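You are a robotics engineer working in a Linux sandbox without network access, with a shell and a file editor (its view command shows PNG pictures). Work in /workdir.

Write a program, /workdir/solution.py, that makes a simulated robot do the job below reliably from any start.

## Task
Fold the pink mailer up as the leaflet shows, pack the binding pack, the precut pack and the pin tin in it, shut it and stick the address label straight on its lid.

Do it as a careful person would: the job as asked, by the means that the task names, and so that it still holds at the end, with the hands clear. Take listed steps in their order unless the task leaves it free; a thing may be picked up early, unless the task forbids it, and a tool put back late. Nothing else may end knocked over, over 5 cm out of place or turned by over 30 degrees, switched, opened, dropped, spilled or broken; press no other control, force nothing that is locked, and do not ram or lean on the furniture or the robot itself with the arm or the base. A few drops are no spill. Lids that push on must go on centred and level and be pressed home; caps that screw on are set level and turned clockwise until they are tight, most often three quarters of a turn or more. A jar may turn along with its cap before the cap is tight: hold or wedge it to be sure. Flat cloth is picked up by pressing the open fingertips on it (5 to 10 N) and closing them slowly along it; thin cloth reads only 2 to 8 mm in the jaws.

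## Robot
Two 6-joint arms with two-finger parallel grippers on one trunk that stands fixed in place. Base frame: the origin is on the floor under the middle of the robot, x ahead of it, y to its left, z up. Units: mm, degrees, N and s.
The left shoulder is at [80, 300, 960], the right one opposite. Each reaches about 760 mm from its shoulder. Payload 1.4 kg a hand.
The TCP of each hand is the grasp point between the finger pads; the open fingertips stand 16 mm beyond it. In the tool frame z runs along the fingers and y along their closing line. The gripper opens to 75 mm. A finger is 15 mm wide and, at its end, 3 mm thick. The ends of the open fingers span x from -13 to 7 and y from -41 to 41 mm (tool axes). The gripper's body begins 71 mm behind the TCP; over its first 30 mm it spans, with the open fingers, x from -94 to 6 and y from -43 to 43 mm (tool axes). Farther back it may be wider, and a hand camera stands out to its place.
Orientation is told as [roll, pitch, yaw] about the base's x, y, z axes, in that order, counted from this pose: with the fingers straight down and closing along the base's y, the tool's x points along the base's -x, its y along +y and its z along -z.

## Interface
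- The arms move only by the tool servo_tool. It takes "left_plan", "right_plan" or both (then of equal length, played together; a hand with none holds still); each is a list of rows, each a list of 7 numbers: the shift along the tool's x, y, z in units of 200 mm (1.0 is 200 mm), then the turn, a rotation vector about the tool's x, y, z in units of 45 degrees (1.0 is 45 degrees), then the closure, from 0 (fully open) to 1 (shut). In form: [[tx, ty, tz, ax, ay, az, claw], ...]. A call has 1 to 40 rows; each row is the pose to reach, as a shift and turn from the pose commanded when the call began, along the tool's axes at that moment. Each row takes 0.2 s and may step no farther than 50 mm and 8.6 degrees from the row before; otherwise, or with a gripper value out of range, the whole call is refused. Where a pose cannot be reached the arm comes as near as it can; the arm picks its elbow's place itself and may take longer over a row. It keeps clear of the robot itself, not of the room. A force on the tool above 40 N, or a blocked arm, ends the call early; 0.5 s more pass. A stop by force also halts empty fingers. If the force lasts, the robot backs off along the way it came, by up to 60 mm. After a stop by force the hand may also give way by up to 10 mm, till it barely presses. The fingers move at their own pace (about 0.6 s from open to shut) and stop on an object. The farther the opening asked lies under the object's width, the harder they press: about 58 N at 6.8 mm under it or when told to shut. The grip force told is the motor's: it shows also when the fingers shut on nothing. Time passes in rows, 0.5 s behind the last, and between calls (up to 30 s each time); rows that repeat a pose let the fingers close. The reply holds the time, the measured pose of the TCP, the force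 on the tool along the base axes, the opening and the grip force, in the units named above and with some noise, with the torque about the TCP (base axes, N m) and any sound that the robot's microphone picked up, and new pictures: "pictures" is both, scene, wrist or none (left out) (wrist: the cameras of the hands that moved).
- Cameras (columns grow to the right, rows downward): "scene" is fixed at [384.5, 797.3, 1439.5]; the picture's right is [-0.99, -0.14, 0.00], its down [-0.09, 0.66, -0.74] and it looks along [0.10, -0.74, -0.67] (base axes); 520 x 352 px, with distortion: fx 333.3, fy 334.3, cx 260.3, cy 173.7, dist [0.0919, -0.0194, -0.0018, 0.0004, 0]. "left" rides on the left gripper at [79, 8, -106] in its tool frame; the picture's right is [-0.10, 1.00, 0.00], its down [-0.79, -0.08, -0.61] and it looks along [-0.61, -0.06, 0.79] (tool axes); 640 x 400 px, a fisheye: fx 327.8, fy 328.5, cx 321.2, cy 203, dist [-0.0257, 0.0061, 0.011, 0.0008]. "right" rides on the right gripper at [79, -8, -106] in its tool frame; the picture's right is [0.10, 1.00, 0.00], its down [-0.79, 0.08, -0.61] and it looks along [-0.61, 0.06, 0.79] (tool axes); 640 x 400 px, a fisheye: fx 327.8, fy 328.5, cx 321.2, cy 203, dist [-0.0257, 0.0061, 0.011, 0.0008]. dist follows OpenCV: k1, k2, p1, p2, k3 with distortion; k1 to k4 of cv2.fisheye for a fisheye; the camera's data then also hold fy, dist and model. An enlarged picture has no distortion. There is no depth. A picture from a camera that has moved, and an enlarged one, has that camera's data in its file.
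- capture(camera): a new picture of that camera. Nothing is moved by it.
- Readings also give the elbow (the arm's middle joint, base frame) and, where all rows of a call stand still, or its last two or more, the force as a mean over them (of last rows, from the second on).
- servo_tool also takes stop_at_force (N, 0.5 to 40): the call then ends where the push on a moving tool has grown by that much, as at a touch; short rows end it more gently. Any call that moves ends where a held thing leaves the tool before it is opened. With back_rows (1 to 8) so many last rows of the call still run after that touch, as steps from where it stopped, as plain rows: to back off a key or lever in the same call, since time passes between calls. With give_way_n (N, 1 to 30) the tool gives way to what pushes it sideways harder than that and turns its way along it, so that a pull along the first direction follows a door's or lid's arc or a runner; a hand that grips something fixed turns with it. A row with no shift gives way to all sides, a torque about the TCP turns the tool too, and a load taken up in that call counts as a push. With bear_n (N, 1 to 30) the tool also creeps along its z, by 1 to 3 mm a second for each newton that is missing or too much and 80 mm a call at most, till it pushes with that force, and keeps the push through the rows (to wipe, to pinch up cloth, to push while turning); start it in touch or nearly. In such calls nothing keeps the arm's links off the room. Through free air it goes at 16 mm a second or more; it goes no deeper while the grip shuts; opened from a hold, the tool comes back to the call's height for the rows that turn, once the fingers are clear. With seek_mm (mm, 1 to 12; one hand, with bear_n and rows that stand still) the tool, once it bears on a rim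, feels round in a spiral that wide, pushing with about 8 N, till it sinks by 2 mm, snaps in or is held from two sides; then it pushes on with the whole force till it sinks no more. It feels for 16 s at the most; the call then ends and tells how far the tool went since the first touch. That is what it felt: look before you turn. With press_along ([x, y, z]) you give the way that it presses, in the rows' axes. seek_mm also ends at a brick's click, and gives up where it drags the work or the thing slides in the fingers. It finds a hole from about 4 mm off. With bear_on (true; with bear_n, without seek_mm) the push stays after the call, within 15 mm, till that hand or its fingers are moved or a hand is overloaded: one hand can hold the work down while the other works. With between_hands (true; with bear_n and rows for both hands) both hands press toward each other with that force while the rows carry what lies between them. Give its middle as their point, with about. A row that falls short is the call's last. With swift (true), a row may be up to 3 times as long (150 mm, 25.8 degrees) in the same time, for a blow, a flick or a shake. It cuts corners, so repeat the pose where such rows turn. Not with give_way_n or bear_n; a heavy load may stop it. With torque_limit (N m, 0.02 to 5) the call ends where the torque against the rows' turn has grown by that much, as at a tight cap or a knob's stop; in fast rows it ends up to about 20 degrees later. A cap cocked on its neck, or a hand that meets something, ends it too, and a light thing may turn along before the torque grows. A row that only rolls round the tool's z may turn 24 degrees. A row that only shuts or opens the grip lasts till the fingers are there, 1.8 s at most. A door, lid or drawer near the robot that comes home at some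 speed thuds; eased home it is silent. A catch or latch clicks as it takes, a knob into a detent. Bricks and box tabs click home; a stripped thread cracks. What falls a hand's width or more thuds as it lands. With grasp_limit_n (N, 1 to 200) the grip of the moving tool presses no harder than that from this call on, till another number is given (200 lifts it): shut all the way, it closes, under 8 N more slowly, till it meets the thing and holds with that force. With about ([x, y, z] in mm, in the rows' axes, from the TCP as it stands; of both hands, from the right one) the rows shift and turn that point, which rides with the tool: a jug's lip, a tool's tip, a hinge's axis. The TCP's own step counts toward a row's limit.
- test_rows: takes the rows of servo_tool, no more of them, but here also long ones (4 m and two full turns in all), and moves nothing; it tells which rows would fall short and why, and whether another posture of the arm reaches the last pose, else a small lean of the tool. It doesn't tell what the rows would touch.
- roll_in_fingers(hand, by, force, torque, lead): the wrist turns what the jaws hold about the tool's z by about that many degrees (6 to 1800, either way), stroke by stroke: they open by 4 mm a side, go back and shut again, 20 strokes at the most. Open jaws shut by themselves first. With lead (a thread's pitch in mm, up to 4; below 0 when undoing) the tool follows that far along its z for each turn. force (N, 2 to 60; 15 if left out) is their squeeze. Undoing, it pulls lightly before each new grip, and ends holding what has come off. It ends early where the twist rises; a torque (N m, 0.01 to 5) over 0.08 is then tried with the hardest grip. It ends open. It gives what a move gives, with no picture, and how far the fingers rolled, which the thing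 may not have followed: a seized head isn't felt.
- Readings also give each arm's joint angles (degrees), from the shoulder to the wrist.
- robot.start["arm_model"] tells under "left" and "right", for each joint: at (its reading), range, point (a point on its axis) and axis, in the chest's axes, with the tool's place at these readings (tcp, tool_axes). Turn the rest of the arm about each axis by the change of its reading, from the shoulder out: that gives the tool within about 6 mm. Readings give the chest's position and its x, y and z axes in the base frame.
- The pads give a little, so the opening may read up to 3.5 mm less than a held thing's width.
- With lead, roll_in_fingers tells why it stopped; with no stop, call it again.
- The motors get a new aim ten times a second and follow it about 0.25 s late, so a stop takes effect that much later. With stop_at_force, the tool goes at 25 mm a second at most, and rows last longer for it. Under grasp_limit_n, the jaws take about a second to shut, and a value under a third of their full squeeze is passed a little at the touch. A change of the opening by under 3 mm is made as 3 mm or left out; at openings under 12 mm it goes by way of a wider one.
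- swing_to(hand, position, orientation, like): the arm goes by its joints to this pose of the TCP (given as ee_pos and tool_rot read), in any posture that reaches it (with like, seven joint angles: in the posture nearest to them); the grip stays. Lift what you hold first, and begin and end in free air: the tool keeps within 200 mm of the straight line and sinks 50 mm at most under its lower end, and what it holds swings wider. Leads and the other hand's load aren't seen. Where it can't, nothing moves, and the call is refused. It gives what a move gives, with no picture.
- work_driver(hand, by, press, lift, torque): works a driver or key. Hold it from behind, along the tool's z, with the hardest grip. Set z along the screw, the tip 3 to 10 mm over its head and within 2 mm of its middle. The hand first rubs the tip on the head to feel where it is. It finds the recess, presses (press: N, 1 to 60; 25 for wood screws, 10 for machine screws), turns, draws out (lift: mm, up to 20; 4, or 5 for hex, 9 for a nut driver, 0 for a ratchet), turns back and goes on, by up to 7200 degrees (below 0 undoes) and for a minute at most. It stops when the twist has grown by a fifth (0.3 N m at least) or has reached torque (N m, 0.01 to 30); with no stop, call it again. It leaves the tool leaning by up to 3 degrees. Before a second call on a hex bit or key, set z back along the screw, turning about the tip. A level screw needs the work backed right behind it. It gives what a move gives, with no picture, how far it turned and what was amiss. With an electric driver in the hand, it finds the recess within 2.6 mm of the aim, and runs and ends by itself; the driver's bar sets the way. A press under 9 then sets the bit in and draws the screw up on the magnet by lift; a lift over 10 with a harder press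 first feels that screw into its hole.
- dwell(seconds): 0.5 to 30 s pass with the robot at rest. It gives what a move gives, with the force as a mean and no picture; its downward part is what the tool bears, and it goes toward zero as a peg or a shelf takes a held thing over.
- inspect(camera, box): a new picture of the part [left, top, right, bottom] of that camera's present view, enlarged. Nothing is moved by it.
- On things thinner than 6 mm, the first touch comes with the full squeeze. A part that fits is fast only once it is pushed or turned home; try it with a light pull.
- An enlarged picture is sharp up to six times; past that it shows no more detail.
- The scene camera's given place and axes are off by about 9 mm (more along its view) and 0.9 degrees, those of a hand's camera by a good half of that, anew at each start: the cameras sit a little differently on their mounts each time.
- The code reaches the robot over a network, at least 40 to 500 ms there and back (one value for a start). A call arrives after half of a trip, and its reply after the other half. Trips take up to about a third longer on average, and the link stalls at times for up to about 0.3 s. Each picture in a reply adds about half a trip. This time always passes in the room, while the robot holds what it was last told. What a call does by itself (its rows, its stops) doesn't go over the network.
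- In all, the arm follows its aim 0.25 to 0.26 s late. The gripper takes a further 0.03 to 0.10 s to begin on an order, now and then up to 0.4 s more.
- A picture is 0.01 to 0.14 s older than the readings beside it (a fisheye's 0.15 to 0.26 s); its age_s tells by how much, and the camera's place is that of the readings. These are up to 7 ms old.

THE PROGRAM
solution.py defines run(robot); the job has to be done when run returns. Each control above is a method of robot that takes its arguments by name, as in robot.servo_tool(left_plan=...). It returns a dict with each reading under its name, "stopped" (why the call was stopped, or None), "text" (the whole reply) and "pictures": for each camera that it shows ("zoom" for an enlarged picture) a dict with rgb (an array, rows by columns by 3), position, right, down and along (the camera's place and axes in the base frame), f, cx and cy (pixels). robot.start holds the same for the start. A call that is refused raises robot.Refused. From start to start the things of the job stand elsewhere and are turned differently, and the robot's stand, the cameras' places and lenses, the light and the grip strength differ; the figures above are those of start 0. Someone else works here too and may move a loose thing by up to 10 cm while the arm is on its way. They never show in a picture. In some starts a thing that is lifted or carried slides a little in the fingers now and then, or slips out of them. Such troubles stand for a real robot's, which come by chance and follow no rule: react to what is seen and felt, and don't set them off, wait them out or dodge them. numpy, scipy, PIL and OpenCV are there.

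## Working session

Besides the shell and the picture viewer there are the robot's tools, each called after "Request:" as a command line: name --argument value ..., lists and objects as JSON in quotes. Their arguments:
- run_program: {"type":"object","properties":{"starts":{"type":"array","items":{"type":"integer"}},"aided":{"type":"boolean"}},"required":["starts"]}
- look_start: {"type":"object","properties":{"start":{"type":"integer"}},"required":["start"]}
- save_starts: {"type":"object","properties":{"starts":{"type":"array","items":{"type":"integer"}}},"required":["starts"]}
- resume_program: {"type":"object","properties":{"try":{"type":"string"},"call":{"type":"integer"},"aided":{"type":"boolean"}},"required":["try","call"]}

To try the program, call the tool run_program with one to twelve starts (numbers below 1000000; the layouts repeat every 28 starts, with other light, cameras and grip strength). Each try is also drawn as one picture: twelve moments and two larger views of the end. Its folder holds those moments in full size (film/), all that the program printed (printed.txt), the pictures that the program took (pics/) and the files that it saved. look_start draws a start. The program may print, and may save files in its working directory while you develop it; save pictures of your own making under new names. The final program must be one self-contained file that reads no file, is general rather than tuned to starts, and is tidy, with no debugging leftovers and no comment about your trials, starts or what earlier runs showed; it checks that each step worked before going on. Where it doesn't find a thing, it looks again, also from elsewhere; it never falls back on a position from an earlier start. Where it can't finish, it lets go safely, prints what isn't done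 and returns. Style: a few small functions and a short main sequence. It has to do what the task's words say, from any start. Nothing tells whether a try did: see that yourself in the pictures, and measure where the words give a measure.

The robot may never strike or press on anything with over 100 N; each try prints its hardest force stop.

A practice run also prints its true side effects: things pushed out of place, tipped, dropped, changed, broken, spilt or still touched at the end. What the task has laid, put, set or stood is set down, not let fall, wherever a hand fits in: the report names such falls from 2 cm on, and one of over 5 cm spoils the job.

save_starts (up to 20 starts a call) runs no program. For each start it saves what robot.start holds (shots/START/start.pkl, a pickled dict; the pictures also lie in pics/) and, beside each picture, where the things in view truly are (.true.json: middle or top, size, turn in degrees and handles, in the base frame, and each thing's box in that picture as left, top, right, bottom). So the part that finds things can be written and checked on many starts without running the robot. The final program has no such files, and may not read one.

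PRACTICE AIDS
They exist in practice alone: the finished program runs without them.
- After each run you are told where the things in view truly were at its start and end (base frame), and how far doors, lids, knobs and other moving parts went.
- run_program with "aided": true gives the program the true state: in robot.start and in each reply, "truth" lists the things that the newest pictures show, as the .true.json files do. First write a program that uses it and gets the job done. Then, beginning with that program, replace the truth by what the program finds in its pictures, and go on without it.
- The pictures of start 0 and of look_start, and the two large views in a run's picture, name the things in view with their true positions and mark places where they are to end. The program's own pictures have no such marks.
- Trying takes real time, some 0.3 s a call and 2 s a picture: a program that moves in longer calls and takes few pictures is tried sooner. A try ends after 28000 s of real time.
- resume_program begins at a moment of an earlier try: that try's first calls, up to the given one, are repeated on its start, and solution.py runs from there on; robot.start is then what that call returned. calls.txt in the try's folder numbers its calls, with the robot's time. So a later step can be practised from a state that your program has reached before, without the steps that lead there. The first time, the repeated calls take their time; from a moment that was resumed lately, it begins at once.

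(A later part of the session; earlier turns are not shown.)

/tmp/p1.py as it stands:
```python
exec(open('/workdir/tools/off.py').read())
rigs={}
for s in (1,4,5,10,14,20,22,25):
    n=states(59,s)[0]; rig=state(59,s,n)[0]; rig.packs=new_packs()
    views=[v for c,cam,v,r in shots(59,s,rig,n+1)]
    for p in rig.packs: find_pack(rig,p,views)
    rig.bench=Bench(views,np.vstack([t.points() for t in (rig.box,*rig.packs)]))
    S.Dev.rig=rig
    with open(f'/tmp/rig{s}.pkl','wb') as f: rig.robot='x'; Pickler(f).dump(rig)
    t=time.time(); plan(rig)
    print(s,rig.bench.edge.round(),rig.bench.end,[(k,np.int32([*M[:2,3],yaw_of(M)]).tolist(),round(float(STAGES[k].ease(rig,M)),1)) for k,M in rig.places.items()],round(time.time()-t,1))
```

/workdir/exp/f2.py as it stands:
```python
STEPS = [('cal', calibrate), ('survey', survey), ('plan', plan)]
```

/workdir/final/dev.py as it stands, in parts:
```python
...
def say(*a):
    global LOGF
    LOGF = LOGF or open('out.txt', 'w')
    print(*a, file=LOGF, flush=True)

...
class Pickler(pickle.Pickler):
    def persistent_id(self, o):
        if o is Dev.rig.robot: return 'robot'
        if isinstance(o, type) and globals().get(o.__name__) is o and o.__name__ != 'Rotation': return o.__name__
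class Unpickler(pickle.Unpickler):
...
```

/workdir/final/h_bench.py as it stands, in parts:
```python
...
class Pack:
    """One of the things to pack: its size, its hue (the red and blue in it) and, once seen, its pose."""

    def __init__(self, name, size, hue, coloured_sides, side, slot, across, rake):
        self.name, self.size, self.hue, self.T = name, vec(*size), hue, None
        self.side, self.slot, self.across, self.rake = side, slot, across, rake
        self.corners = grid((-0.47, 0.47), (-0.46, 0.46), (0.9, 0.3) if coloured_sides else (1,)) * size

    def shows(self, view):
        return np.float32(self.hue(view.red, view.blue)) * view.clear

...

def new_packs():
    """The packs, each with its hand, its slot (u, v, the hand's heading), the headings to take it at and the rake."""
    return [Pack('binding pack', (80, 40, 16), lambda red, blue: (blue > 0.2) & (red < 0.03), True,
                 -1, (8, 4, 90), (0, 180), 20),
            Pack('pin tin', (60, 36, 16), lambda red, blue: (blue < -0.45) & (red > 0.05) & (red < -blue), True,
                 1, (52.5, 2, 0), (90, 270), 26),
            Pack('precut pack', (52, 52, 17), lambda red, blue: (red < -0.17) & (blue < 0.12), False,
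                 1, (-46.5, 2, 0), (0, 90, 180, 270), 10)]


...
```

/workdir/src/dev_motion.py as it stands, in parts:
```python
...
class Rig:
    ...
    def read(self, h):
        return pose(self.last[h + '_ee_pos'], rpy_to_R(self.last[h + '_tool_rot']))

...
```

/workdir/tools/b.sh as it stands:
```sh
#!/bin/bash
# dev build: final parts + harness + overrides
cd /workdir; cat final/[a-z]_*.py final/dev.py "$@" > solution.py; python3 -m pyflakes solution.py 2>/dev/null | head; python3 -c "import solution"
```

```bash
cd /workdir && cat exp/steps2.py exp/steps3.py exp/steps4.py exp/e29.py
```

```text
from scipy.spatial import cKDTree
XYZ = np.eye(3)
def reach(g, h, T, gap=None, tol=2):
    return steer(g, h, [(T, gap, XYZ)], None, limit=3, tol=tol, hold=1)

def panel_points(name):
    poly = np.array(PANELS[name][3], np.float32); lo, hi = poly.min(0), poly.max(0)
    P = [(u, v, 1) for u in np.linspace(lo[0], hi[0], int((hi[0] - lo[0]) / 12) + 2) for v in np.linspace(lo[1], hi[1], int((hi[1] - lo[1]) / 12) + 2) if cv2.pointPolygonTest(poly, (u, v), True) > -3]
    return np.array(P)
CLOUD = {n: panel_points(n) for n in PANELS}

def route(g, h, T, claw=None, held=0):
    tree = cKDTree(np.vstack([apply(box.M @ P, CLOUD[n]) for n, P in panel_poses(box.angles).items()]))
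    other = g.true(OTHER[h], g.cmd[OTHER[h]])
    gap = 75 * (1 - min(g.claw[h], g.claw[h] if claw is None else claw))
    def room(T):
        c = np.vstack([spheres(h, T), apply(T, [(0, s * gap / 2, z) for s in (1, -1) for z in (10, -25)] + [(-45, 0, -35), (0, 0, 10)])])
        r = np.concatenate([SPH[:, 3], (9, 14, 9, 14, 20, held)])
        return min((tree.query(c)[0] - r).min(), (c[:, 2] - r).min() - 740, stand_gap(h, T), arm_gap(*((T, other) if h == 'left' else (other, T))))
    def least(qs):
        return min(room(joint_frames(h, a + (b - a) * t)[2]) for a, b in zip(qs, qs[1:]) for t in np.linspace(0, 1, int(np.abs(b - a).max() / 4) + 2))
    T0 = g.true(h, g.cmd[h]); q0, q1 = ik(h, T0)[0], ik(h, T)[0]
    want = min(room(T0), room(T), 25) - 3
    def drawn(q, k): return q + k * vec(0, -22, 8, 10, 0, 0)
    options = [[], [drawn(q0, 1), drawn(q1, 1)], [drawn(q0, 1)], [drawn(q1, 1)], [drawn(q0, 2), drawn(q1, 2)], [drawn(q0, 3), drawn(q1, 3)]]
    best = (-99, None)
    for via in options:
        via = [np.clip(q, Q_LOW + 8, Q_HIGH - 8) for q in via]
        m = least([q0, *via, q1])
        if m > best[0]: best = (m, via)
        if m >= want: break
    if best[0] < want: say('   route', h, 'room', int(best[0]), 'want', int(want), 'via', len(best[1]))
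    g.ttravel(h, *[joint_frames(h, q)[2] for q in best[1]], T, claw=claw)

def pack(g, h, name, width, across, slot, place_az, rake):
    t = g.parts[name]; p = vec(*t['centre'][:2], 747)
    az0 = np.degrees(np.arctan2(p[1] - 300 * SIDE[h], p[0] - 60))
    az = min((t['yaw'] + a for a in across), key=lambda a: abs((a - az0 + 180) % 360 - 180))
    T = at(p, lean(az, rake)); P = at(box.W(*slot, 8), lean(box.yaw + place_az, rake))
    route(g, h, lifted(backed(T, 30), 40), claw=0)
    go(g, h, lifted(T, 25), step=25); reach(g, h, T)
    go(g, h, (g.true(h, g.cmd[h]), 0), hold=6, grasp_limit_n=12); g.rep(h, 'grip ' + name)
    go(g, h, lifted(T, 20), lifted(backed(T, 30), 40), step=20)
    route(g, h, lifted(P, 95), held=40)
    audit(name, h, [(lifted(P, d), width + 5, {}) for d in (0, 20, 40)])
    reach(g, h, lifted(P, 25)); reach(g, h, P); g.rep(h, 'set')
    go(g, h, (g.true(h, g.cmd[h]), width + 6), hold=2)
    go(g, h, lifted(P, 100), step=20); observe(g, name)
    if not DRY:
        g.call('capture', camera=h); t = g.parts[name]; say('   ', apply(inv(box.M), t['centre']), t['yaw'] - box.yaw, t['tilt'])

def home(g, h): route(g, h, at((300, 300 * SIDE[h], 930), lean(0, 0)))

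def hold_wall(g, h):
    box.G = side_grip(h); T = box.M @ box.G
    route(g, h, lifted(T, 70), claw=1 - 28 / 75)
    go(g, h, lifted(T, 45)); reach(g, h, T)
    go(g, h, (g.true(h, g.cmd[h]), 0), hold=6, grasp_limit_n=20); g.rep(h, 'hold')

def drop_wall(g, h):
    T = box.M @ box.G
    go(g, h, T, (T, 25), hold=2); go(g, h, lifted(T, 75))

def wrap(g, h, name, along, dip, rake, flip, peak, r=42, dwell=1):
    C = Crease(box.M, name, along, box.angles); M0 = box.M
    side = flip * -SIDE[h]
    R = axes(-C.dir(dip), y=side * C.dir(dip + 90)) @ rot((0, 1, 0), rake)
    def T(a, slack, r=r, behind=3):
        p = C.arc(a, r, behind); gap = float(np.clip((p - C.o) @ C.dir(dip + 90) + 1 + slack, 20, 74))
        return at(p, R, vec(1, side * gap / 2, 18)), gap
    angles = [*np.arange(0, peak - 10, 15), peak]
    path = [T(a, np.interp(a, (dip + 100, peak), (28, 0)), behind=np.interp(a, (0, 90), (6, 1))) for a in angles]
    entry = [T(-25, 28, r + 45), T(-25, 28)]
    audit(name, h, [(*p, {}) for p in entry]); audit(name, h, [(*p, {name: a}) for p, a in zip(path, angles)])
    route(g, h, entry[0][0], claw=1 - entry[0][1] / 75)
    go(g, h, *entry, step=20)
    f = None; rides = OTHER[h], g.true(OTHER[h])
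    for k in range(0, len(path), 3):
        f = steer(g, h, [(*p, [C.dir(a + 90), C.dir(a)]) for p, a in zip(path[k:k + 3], angles[k:k + 3])], f, limit=4, rides=rides, tol=5); observe(g, f'{name} {angles[k:k + 3][-1]}'); box.M = M0
    for _ in range(dwell): g.call('dwell', seconds=30)
    leave = [T(peak - 20, 25), T(110, 28), T(85, 28)]
    go(g, h, *leave, (backed(leave[-1][0], 55), 74), step=15); observe(g, 'free', **{name: 90})

def clamp(g, h, T, gap=40, back=60):
    audit('clamp', h, [(backed(T, d), gap, {}) for d in (0, 20, 40, back)])
    route(g, h, backed(T, back), claw=1 - gap / 75)
    go(g, h, backed(T, 20), step=20); reach(g, h, T)
    go(g, h, (g.true(h, g.cmd[h]), 0), hold=6, grasp_limit_n=30); g.rep(h, 'clamp'); observe(g, 'clamped')

def unclamp(g, h, gap=30, back=60):
    T = g.true(h)
    go(g, h, T, (T, gap), hold=2); go(g, h, backed(T, back), step=20)

def corner(h, rake=28):
    s = -SIDE[h]; a = np.radians(rake)
    return hold_pose(box.F('lid'), (s * 48, 224), (-s * np.cos(a), -np.sin(a)), s)

def swing_lid(g, h, T, keys, **kw):
    """keys: (mailer pose, lid angle); T is the clamp's pose now."""
    G = inv(box.F('lid')) @ T; path = []; M0, l0 = box.M, box.angles['lid']
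    for M, l in keys:
        path += [between(M0, M, t) @ panel_poses({**box.angles, 'lid': l0 + (l - l0) * t})['lid'] @ G for t in np.linspace(0.2, 1, 5)]
        M0, l0 = M, l
    go(g, h, *path, step=15, hold=1); reach(g, h, path[-1], tol=3)
    box.M = M0; box.angles['lid'] = l0
    return path[-1]
def tuck_pose(C, a, r, dip, rake, slack, behind=1):
    R = axes(-C.dir(dip), y=C.dir(dip + 90)) @ rot((0, 1, 0), rake)
    t = np.radians(a - dip)
    gap = float(np.clip(r * np.sin(t) + 2 + max(0, r * np.cos(t) * np.tan(np.radians(dip))) + slack, 20 if a < 90 else 0, 74))
    return at(C.arc(a, r, behind), R, vec(1, gap / 2, 18)), gap

def fold_tuck(g, peak=140, h='right', u=25, dip=-5, rake=-27):
    M0 = box.M; C = Crease(box.M, 'tuck', u, box.angles)
    angles = [0, 15, 30, 45, 60, 75, 90, 105, 120, 130, peak]
    P = lambda a, slack, behind=1: tuck_pose(C, a, np.interp(a, (0, 90), (44, 42)), dip, rake, slack, behind)
    path = [P(a, np.interp(a, (100, 130), (22, 0)), np.interp(a, (0, 90), (6, 1))) for a in angles]
    e0 = P(-20, 28); entry = [(pose(box.D(90, 0, 0)) @ e0[0], e0[1]), e0]
    audit('tuck', h, [(*p, {}) for p in entry]); audit('tuck', h, [(*p, {'tuck': a}) for p, a in zip(path, angles)])
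    route(g, h, entry[0][0], claw=1 - entry[0][1] / 75)
    go(g, h, *entry, step=20)
    f = None; rides = OTHER[h], g.true(OTHER[h])
    for k in range(0, len(path), 3):
        f = steer(g, h, [(*p, [C.dir(a + 90), C.dir(a)]) for p, a in zip(path[k:k + 3], angles[k:k + 3])], f, limit=6, rides=rides, tol=4); observe(g, f'tuck {angles[k:k + 3][-1]}', tuck=peak); box.M = M0
    need('tuck', 110, 180)
    g.call('dwell', seconds=30)
    leave = [P(peak - 20, 22), P(95, 25), P(70, 25)]
    go(g, h, *leave, (backed(leave[-1][0], 30), 70), step=15); observe(g, 'free', tuck=84)

def lid_finger(l, tilt, gap, back, u=35, rake=-18):
    """The rear finger on the lid's outside."""
    p = apply(box.F('lid', lid=l), (u, 235.1 - back, -0.5))
    R = rot(box.D(1, 0, 0), tilt) @ axes(-UP, y=-box.D(0, 1, 0)) @ rot((0, 1, 0), rake)
    return at(p, R, vec(1, -gap / 2, 18))

def shut(g, h='right', u=25):
    M0 = box.M; l0 = box.angles['lid']; t0 = box.angles['tuck']
    def P(l, a, r, tilt, slack, behind=1):
        return tuck_pose(Crease(M0, 'tuck', u, {**box.angles, 'lid': l}), a, r, tilt - l, -18, slack, behind)
    first = P(l0, t0, 36, 16, 18, 6)
    route(g, h, lifted(first[0], 25), claw=1 - first[1] / 75)
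    go(g, h, first, step=15, hold=1); observe(g, 'astride'); box.M = M0
    f = None
    for l, a, r, tilt, slack in [(l0 + 3, 95, 36, 14, 12), (l0 + 9, 110, 36, 11, 7), (10, 118, 36, 8, 3), (21, 118, 36, 6, 0), (33, 118, 35, 6, 0), (45, 118, 34, 17, 0), (55, 117, 33, 28, 0), (62, 116, 32, 36, 0), (68, 115, 31, 42, 0)]:
        T, gap = P(l, a, r, tilt, slack); audit(f'{l} gap {gap:.0f}', h, [(T, gap, {'lid': l, 'tuck': a})])
        f = steer(g, h, [(T, gap, XYZ)], f, limit=3, tol=3, step=8); observe(g, f'lid {l} tuck {a} gap {g.last[h + "_finger_gap"]}', lid=l); box.M = M0
        if not DRY and g.parts['pink mailer']['tilt'] > 8: raise Abort()
    need("lid", 62, 90); need('tuck', 100, 140)
    for l, tilt, gap, back in [(70, 30, 39, 27), (73, 20, 46, 27), (77, 12, 52, 27), (83, 3, 55, 27), (90, 0, 55, 27)]:
        T = lid_finger(l, tilt, gap, back, u); e = vec(1, -gap / 2, 18); audit(f'{l}', h, [(T, gap, {'lid': l, 'tuck': 100})])
        f = steer(g, h, [(T, gap, XYZ)], f, limit=3, point=e, tol=3, step=8); observe(g, f'lid {l}', lid=l); box.M = M0
    for F in (4, 8, 14):
        go(g, h, (load(h, T, (0, 0, -F), e), 55), hold=2); observe(g, f'press {F}'); box.M = M0
    go(g, h, T, lifted(T, 60), step=15); observe(g, 'off')
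    g.call('dwell', seconds=30); observe(g, 'later')
def label(g, tag):
    observe(g, tag)
    if DRY: return
    t = g.parts['address label']; say('    label', t['centre'], t['yaw'], t['tilt'], t['size'], t['foot_top_z'], 'in box', apply(inv(box.M), t['centre']), t['yaw'] - box.yaw, 'feeder', g.parts['label feeder']['centre'])

def shove(g, h, M1):
    R = lambda M: M[:3, :3] @ lean(90 + 50, 0)
    T = lambda M: at(apply(M, (0, 0, 62)), R(M))
    route(g, h, lifted(T(box.M), 40), claw=0)
    go(g, h, T(box.M), load(h, T(box.M), (0, 0, -5)), step=10)
    go(g, h, *[load(h, T(between(box.M, M1, t)), (0, 0, -5)) for t in np.linspace(0.1, 1, 10)], step=10, hold=1)
    go(g, h, T(M1), lifted(T(M1), 50), step=15); box.M = M1; observe(g, 'shoved')

def take_label(g, tilt=60, roll=90, h='right'):
    t = g.parts['address label']; F = pose(t['centre'], rot(UP, t['yaw']))
    T = at(apply(F, (0, -31, 0)), lean(t['yaw'] + 90, tilt, roll)); back = pose(-35 * F[:3, 1])
    route(g, h, lifted(back @ T, 45), claw=1 - 26 / 75)
    go(g, h, back @ T, step=15); reach(g, h, back @ T); reach(g, h, T); g.rep(h, 'at label'); g.call('capture', camera=h)
    T1 = g.true(h, g.cmd[h])
    go(g, h, (T1, 0), hold=6, grasp_limit_n=25); g.rep(h, 'gripped'); label(g, 'gripped'); g.call('capture', camera=h)
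    for d in (10, 25, 50):
        go(g, h, lifted(pose(-0.4 * d * F[:3, 1]) @ T1, d), step=6, hold=1); g.rep(h, f'up {d}'); label(g, 'up')
    g.call('capture', camera=h)

def stick_label(g, tilt=60, roll=90, h='right', o='left'):
    M0 = box.M
    def T(z, tl, v=None):
        v = 45 - 76 * np.cos(np.arcsin(min(z, 60) / 76)) if v is None else v
        return at(apply(M0, (0, v, 62 + z)), lean(box.yaw + 90, tl, roll))
    route(g, h, T(85, tilt, -20), held=80); reach(g, h, T(55, tilt, -20)); label(g, 'over'); g.call('capture', camera=h); g.call('capture', camera=o)
    for z, tl in ((42, tilt), (35, tilt), (27, tilt), (20, tilt), (13, tilt), (7, tilt)):
        reach(g, h, T(z, tl)); label(g, f'z {z}')
    P = lambda u, v: at(apply(M0, (u, v, 62)), lean(box.yaw + 30, 15, 0))
    route(g, o, lifted(P(0, 25), 50), claw=1); go(g, o, P(0, 25), load(o, P(0, 25), (0, 0, -6)), step=10, hold=2); label(g, 'pressed')
    T1 = g.true(h, g.cmd[h])
    go(g, h, (T1, 6), hold=3); label(g, 'opened'); g.call('capture', camera=h)
    for d, e in ((10, 0), (22, 0), (28, 30), (28, 80)): go(g, h, pose(box.D(e, -d, e / 3)) @ T1, step=6, hold=1); g.rep(h); label(g, f'out {d}')
    route(g, h, at((350, -300, 900), lean(0, 20)))
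    go(g, o, P(0, 25), lifted(P(0, 25), 20), step=10)
    for u, v in ((0, 0), (0, -30), (18, -35), (-18, -35), (18, 35), (-18, 35)):
        go(g, o, lifted(P(u, v), 20), P(u, v), load(o, P(u, v), (0, 0, -6)), step=10, hold=2); go(g, o, P(u, v), lifted(P(u, v), 20), step=10)
    go(g, o, lifted(P(0, 0), 70), hold=3); label(g, 'done'); g.call('capture', camera=o)
RESUME = (50, 445)
def main(g):
    box.G = side_grip('left'); carry(g, 'left', MM(400, 0, -60)); drop_wall(g, 'left'); observe(g, 'carried')
    a = np.radians(12)
    T = hold_pose(box.F('lid'), (-60, 165), (np.cos(a), -np.sin(a)), -1); clamp(g, 'left', T, back=95); M = MM(402, 0, -90)
    T = swing_lid(g, 'left', T, [(box.M, -10), (M, 15)]); observe(g, 'raised')
    fold_tuck(g)
    route(g, 'right', at((400, -260, 900), lean(20, 20)))
    swing_lid(g, 'left', T, [(box.M, -8)]); observe(g, 'upright')
    wrap(g, 'right', 'right wing', 174, 18, 12, 1, 150)
    a = np.radians(20)
    clamp(g, 'right', hold_pose(box.F('tuck'), (24, 252), (-np.sin(a), -np.cos(a)), 1), back=55)
    unclamp(g, 'left', back=95); observe(g, 'free')
    wrap(g, 'left', 'left wing', 174, 18, 12, 1, 150)
    route(g, 'left', at((400, 380, 900), lean(0, 10)))
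    unclamp(g, 'right', back=55); observe(g, 'free')
    shut(g)
```

```bash
cd /workdir && cat exp/e25.py; cat src/dev4.py | head -120; ls runs | tail -12
```

```text
RESUME = (47, 377)
def main(g):
    home(g, 'left')
    pack(g, 'right', 'binding pack', 40, (0, 180), (8, 4), 90, 20)
    home(g, 'right')
    pack(g, 'left', 'pin tin', 60, (90, -90), (52.5, 2), 0, 26)
    pack(g, 'left', 'precut pack', 52, (0, 90, 180, -90), (-46.5, 2), 0, 10)
    home(g, 'left'); observe(g, 'packed')

# ---- believed state + dry run ----
class Box:
    M = None
    angles = {}
    def W(self, *p): return apply(self.M, p)
    def D(self, *p): return self.M[:3, :3] @ vec(*p)
    @property
    def yaw(self): return np.degrees(np.arctan2(self.M[1, 0], self.M[0, 0]))
    def F(self, name, **over): return self.M @ panel_poses({**self.angles, **over})[name]
box = Box()
NAMES = {'front wall': 'front', 'back wall': 'back', 'tuck flap': 'tuck', 'lid': 'lid'}
for s_ in ('left', 'right'):
    NAMES.update({s_ + ' outer wall': s_ + ' outer', s_ + ' wall top': s_ + ' top', s_ + ' inner wall': s_ + ' inner', s_ + ' front ear': s_ + ' front ear', s_ + ' back ear': s_ + ' back ear', s_ + ' lid wing': s_ + ' wing'})
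DRY = False

def MM(x, y, yaw): return pose((x, y, 740), rot(UP, yaw))

def sync(g):
    box.M = g.M(); box.angles = {NAMES[k]: t['now'] for k, t in g.parts.items() if k in NAMES}

def observe(g, tag='', cam='scene', **expect):
    if DRY:
        box.angles = {**box.angles, **{k.replace('_', ' '): v for k, v in expect.items()}}
        return
    r = g.call('inspect', camera='scene', box=B) if cam == 'scene' else g.call('capture', camera=cam)
    sync(g)
    m = g.parts['pink mailer']
    seen = {NAMES.get(t['name'][12:]) for t in r.get('truth') or []}
    box.seen = seen
    short = lambda k: ''.join(w[0] for w in k.split()) if ' ' in k else k
    say(f'[{g.n}] {tag}', [int(c) for c in m['centre']], int(m['yaw']), 'tilt', m['tilt'], ' '.join(f'{short(k)}{"" if k in seen else "?"}={v:.0f}' for k, v in box.angles.items() if abs(v) > 2.5 and (abs(v - 90) > 3.5 or k.split()[-1] in ('wing', 'tuck', 'lid'))) + g.__dict__.pop('steered', ''))

def hold_pose(F, point, into, flip=1):
    """Tool pose with the jaws about a panel (frame F, flat coordinates), tip at point, pointing along into."""
    return at(apply(F, (*point, 1)), F[:3, :3] @ axes(vec(*into, 0), y=vec(0, 0, flip)))

def about(p, axis, deg):
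    R = rot(axis, deg)
    return pose(p - R @ p, R)

def gaps(g, h, tag='', **over):
    if DRY: say('   gaps', tag, h, card_gaps(h, g.true(h, g.cmd[h]), 75 * (1 - g.claw[h]), box.M, {**box.angles, **{k.replace('_', ' '): v for k, v in over.items()}}))

class Fake:
    def __init__(self, start): self.start = start; self.g = None
    def reply(self):
        r = dict(self.start, stopped=None, pictures={}, truth=[])
        for h in SIDE:
            r[h + '_ee_pos'] = self.g.cmd[h][:3, 3]; r[h + '_tool_rot'] = R_to_rpy(self.g.cmd[h][:3, :3])
        return r
    def servo_tool(self, **kw):
        Ts = {}
        n = max(len(kw.get(h + '_plan', [])) for h in SIDE)
        for h in SIDE:
            rows = [pose(vec(*r[:3]) * 200, Rotation.from_rotvec(np.radians(vec(*r[3:6]) * 45)).as_matrix()) for r in kw.get(h + '_plan', [])]
            Ts[h] = [self.g.cmd[h] @ inv(rows[-1]) @ D for D in rows] if rows else [self.g.cmd[h]] * n
        s = ''
        for h in SIDE:
            if h + '_plan' in kw:
                q, m = min((ik(h, T) for T in Ts[h]), key=lambda e: e[1]); st = min(stand_gap(h, T) for T in Ts[h])
                if m < 7: s += f' {h} ik {m:.0f} q={np.round(q)}'
                if st < 20: s += f' {h} stand {st:.0f}'
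        ag = min(arm_gap(a, b) for a, b in zip(Ts['left'], Ts['right']))
        if ag < 20: s += f' arms {ag:.0f}'
        if s: say(f'   !! [{self.g.n}] line {[f.lineno for f in __import__("traceback").extract_stack() if f.filename == "EXP"]}' + s)
        return self.reply()
    def __getattr__(self, name): return lambda **kw: self.reply()

def run(robot):
    g = Rig2(robot, START)
    if isinstance(robot, Fake): robot.g = g
    if RESUME: resume(g, *RESUME)
    if 'pink mailer' in g.parts: sync(g)
    try:
        main(g)
    except Abort:
        say('ABORT')
    finally:
        if not DRY: g.save()

def audit(tag, h, items, skip=()):
    """items: (pose, gap, angles) -> least gaps per panel over a path (dry run only)."""
    if not DRY: return
    least = {}
    for T, gap, over in items:
        for k, v in card_gaps(h, T, gap, over.get('M', box.M), {**box.angles, **{k: v for k, v in over.items() if k != 'M'}}, 10).items():
            least[k] = tuple(min(a, b) for a, b in zip(v, least.get(k, v)))
    say('   audit', tag, h, least)

def compliance(h, T, point=TIP):
    P_, A_, _ = joint_frames(h, ik(h, T)[0])
    J = np.cross(A_, apply(T, point) - P_)
    return J.T @ (J / STIFF[:, None]) / 1000

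def steer(g, h, items, F=None, limit=10, gain=0.7, point=TIP, extra=None, tol=99, rides=None, **kw):
    """items: (pose, gap, directions); the push along these directions grows until the tip keeps up."""
    f = np.zeros(len(items[0][2])) if F is None else np.array(F, float)
    for k, (T, gap, D) in enumerate(items):
        D = np.array(D)
        now = (lambda: g.true(rides[0]) @ inv(rides[1]) @ T) if rides else (lambda: T)
        for _ in range(4):
            go(g, h, (load(h, now(), f @ D + (0 if extra is None else extra[k]), point), gap), **kw)
            e = D @ (apply(now(), point) - g.tip(h, point))
            if DRY: break
            f = f + gain * np.linalg.solve(D @ compliance(h, T, point) @ D.T, e)
            f *= min(1, limit / (np.linalg.norm(f) + 1e-9))
            if np.linalg.norm(e) < tol: break
    g.steered = f' e{e} f{f}'
    return f

def need(name, lo, hi):
    if not DRY and name in box.seen and not lo <= box.angles[name] <= hi: say('  NEED', name, lo, hi); raise Abort()
058_start19
058_start24
058_start4
058_start5
059_start1
059_start10
059_start14
059_start20
059_start22
059_start25
059_start4
059_start5
```

```bash
cd /workdir && python3 - <<'E'
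import re
p='final/h_bench.py'; s=open(p).read()
s=s.replace('''def new_packs():
    """The packs, each with its hand, its slot (u, v, the hand's heading), the headings to take it at and the rake."""
    return [Pack('binding pack', (80, 40, 16), lambda red, blue: (blue > 0.2) & (red < 0.03), True,
                 -1, (8, 4, 90), (0, 180), 20),
            Pack('pin tin', (60, 36, 16), lambda red, blue: (blue < -0.45) & (red > 0.05) & (red < -blue), True,
                 1, (52.5, 2, 0), (90, 270), 26),
            Pack('precut pack', (52, 52, 17), lambda red, blue: (red < -0.17) & (blue < 0.12), False,
                 1, (-46.5, 2, 0), (0, 90, 180, 270), 10)]
''','''def is_blue(view):
    return (view.blue > 0.2) & (view.red < 0.03)


def is_yellow(view):
    return (view.blue < -0.45) & (view.red > 0.05) & (view.red < -view.blue)


def is_teal(view):
    return (view.red < -0.17) & (view.blue < 0.12)


def new_packs():
    """The packs, each with its hand, its slot (u, v, the hand's heading), the headings to take it at and the rake."""
    return [Pack('binding pack', (80, 40, 16), is_blue, True, -1, (8, 4, 90), (0, 180), 20),
            Pack('pin tin', (60, 36, 16), is_yellow, True, 1, (52.5, 2, 0), (90, 270), 26),
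            Pack('precut pack', (52, 52, 17), is_teal, False, 1, (-46.5, 2, 0), (0, 90, 180, 270), 10)]
''')
s=s.replace("np.float32(self.hue(view.red, view.blue))","np.float32(self.hue(view))").replace("its size, its hue (the red and blue in it) and","its size, a test for its hue and")
open(p,'w').write(s)
p='final/dev.py'; s=open(p).read()
s=s.replace("if isinstance(o, type) and globals().get(o.__name__) is o and o.__name__ != 'Rotation': return o.__name__","if isinstance(o, (type, type(say))) and globals().get(o.__name__) is o and o.__module__ == say.__module__: return o.__name__")
open(p,'w').write(s)
E
tools/b.sh exp/f2.py; time python3 /tmp/p1.py
```

```text
1 [202.   0.] 320 [('front', [378, 126, -33], 0.2), ('back', [353, -26, -66], 1.1), ('left', [458, 41, -72], 1.0), ('right', [450, -20, -104], 1.1)] 1.8
4 [303.   0.] 318 [('front', [444, 54, -49], 1.0), ('back', [405, 10, -62], 1.5), ('left', [450, 50, -72], 2.5), ('right', [450, -20, -104], 2.6)] 1.8
5 [361.   0.] 268 [('front', [482, 9, -57], 1.0), ('back', [465, 55, -54], 1.1), ('left', [450, 50, -72], 1.1), ('right', [450, -20, -104], 1.7)] 1.6
10 [248.   0.] 370 [('front', [400, 90, -45], 1.1), ('back', [405, 10, -62], 1.3), ('left', [450, 50, -72], 2.2), ('right', [428, -2, -104], 1.0)] 1.8
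14 [255.  -0.] 426 [('front', [400, 72, -45], 1.0), ('back', [399, 28, -62], 1.4), ('left', [450, 50, -72], 1.8), ('right', [414, 88, -104], 1.0)] 1.7
20 [251.  -0.] 332 [('front', [392, 81, -45], 1.0), ('back', [405, 10, -62], 1.2), ('left', [450, 50, -72], 2.6), ('right', [434, 7, -104], 1.0)] 1.7
22 [298.   0.] 414 [('front', [446, 45, -49], 1.0), ('back', [405, 10, -62], 1.4), ('left', [450, 50, -72], 1.7), ('right', [444, -20, -104], 1.1)] 1.8
25 [346.   0.] 476 [('front', [468, 0, -57], 1.1), ('back', [449, 19, -58], 1.1), ('left', [450, 50, -72], 2.5), ('right', [450, -20, -104], 2.2)] 1.7
real	0m20.773s
user	0m19.940s
sys	0m0.288s
```

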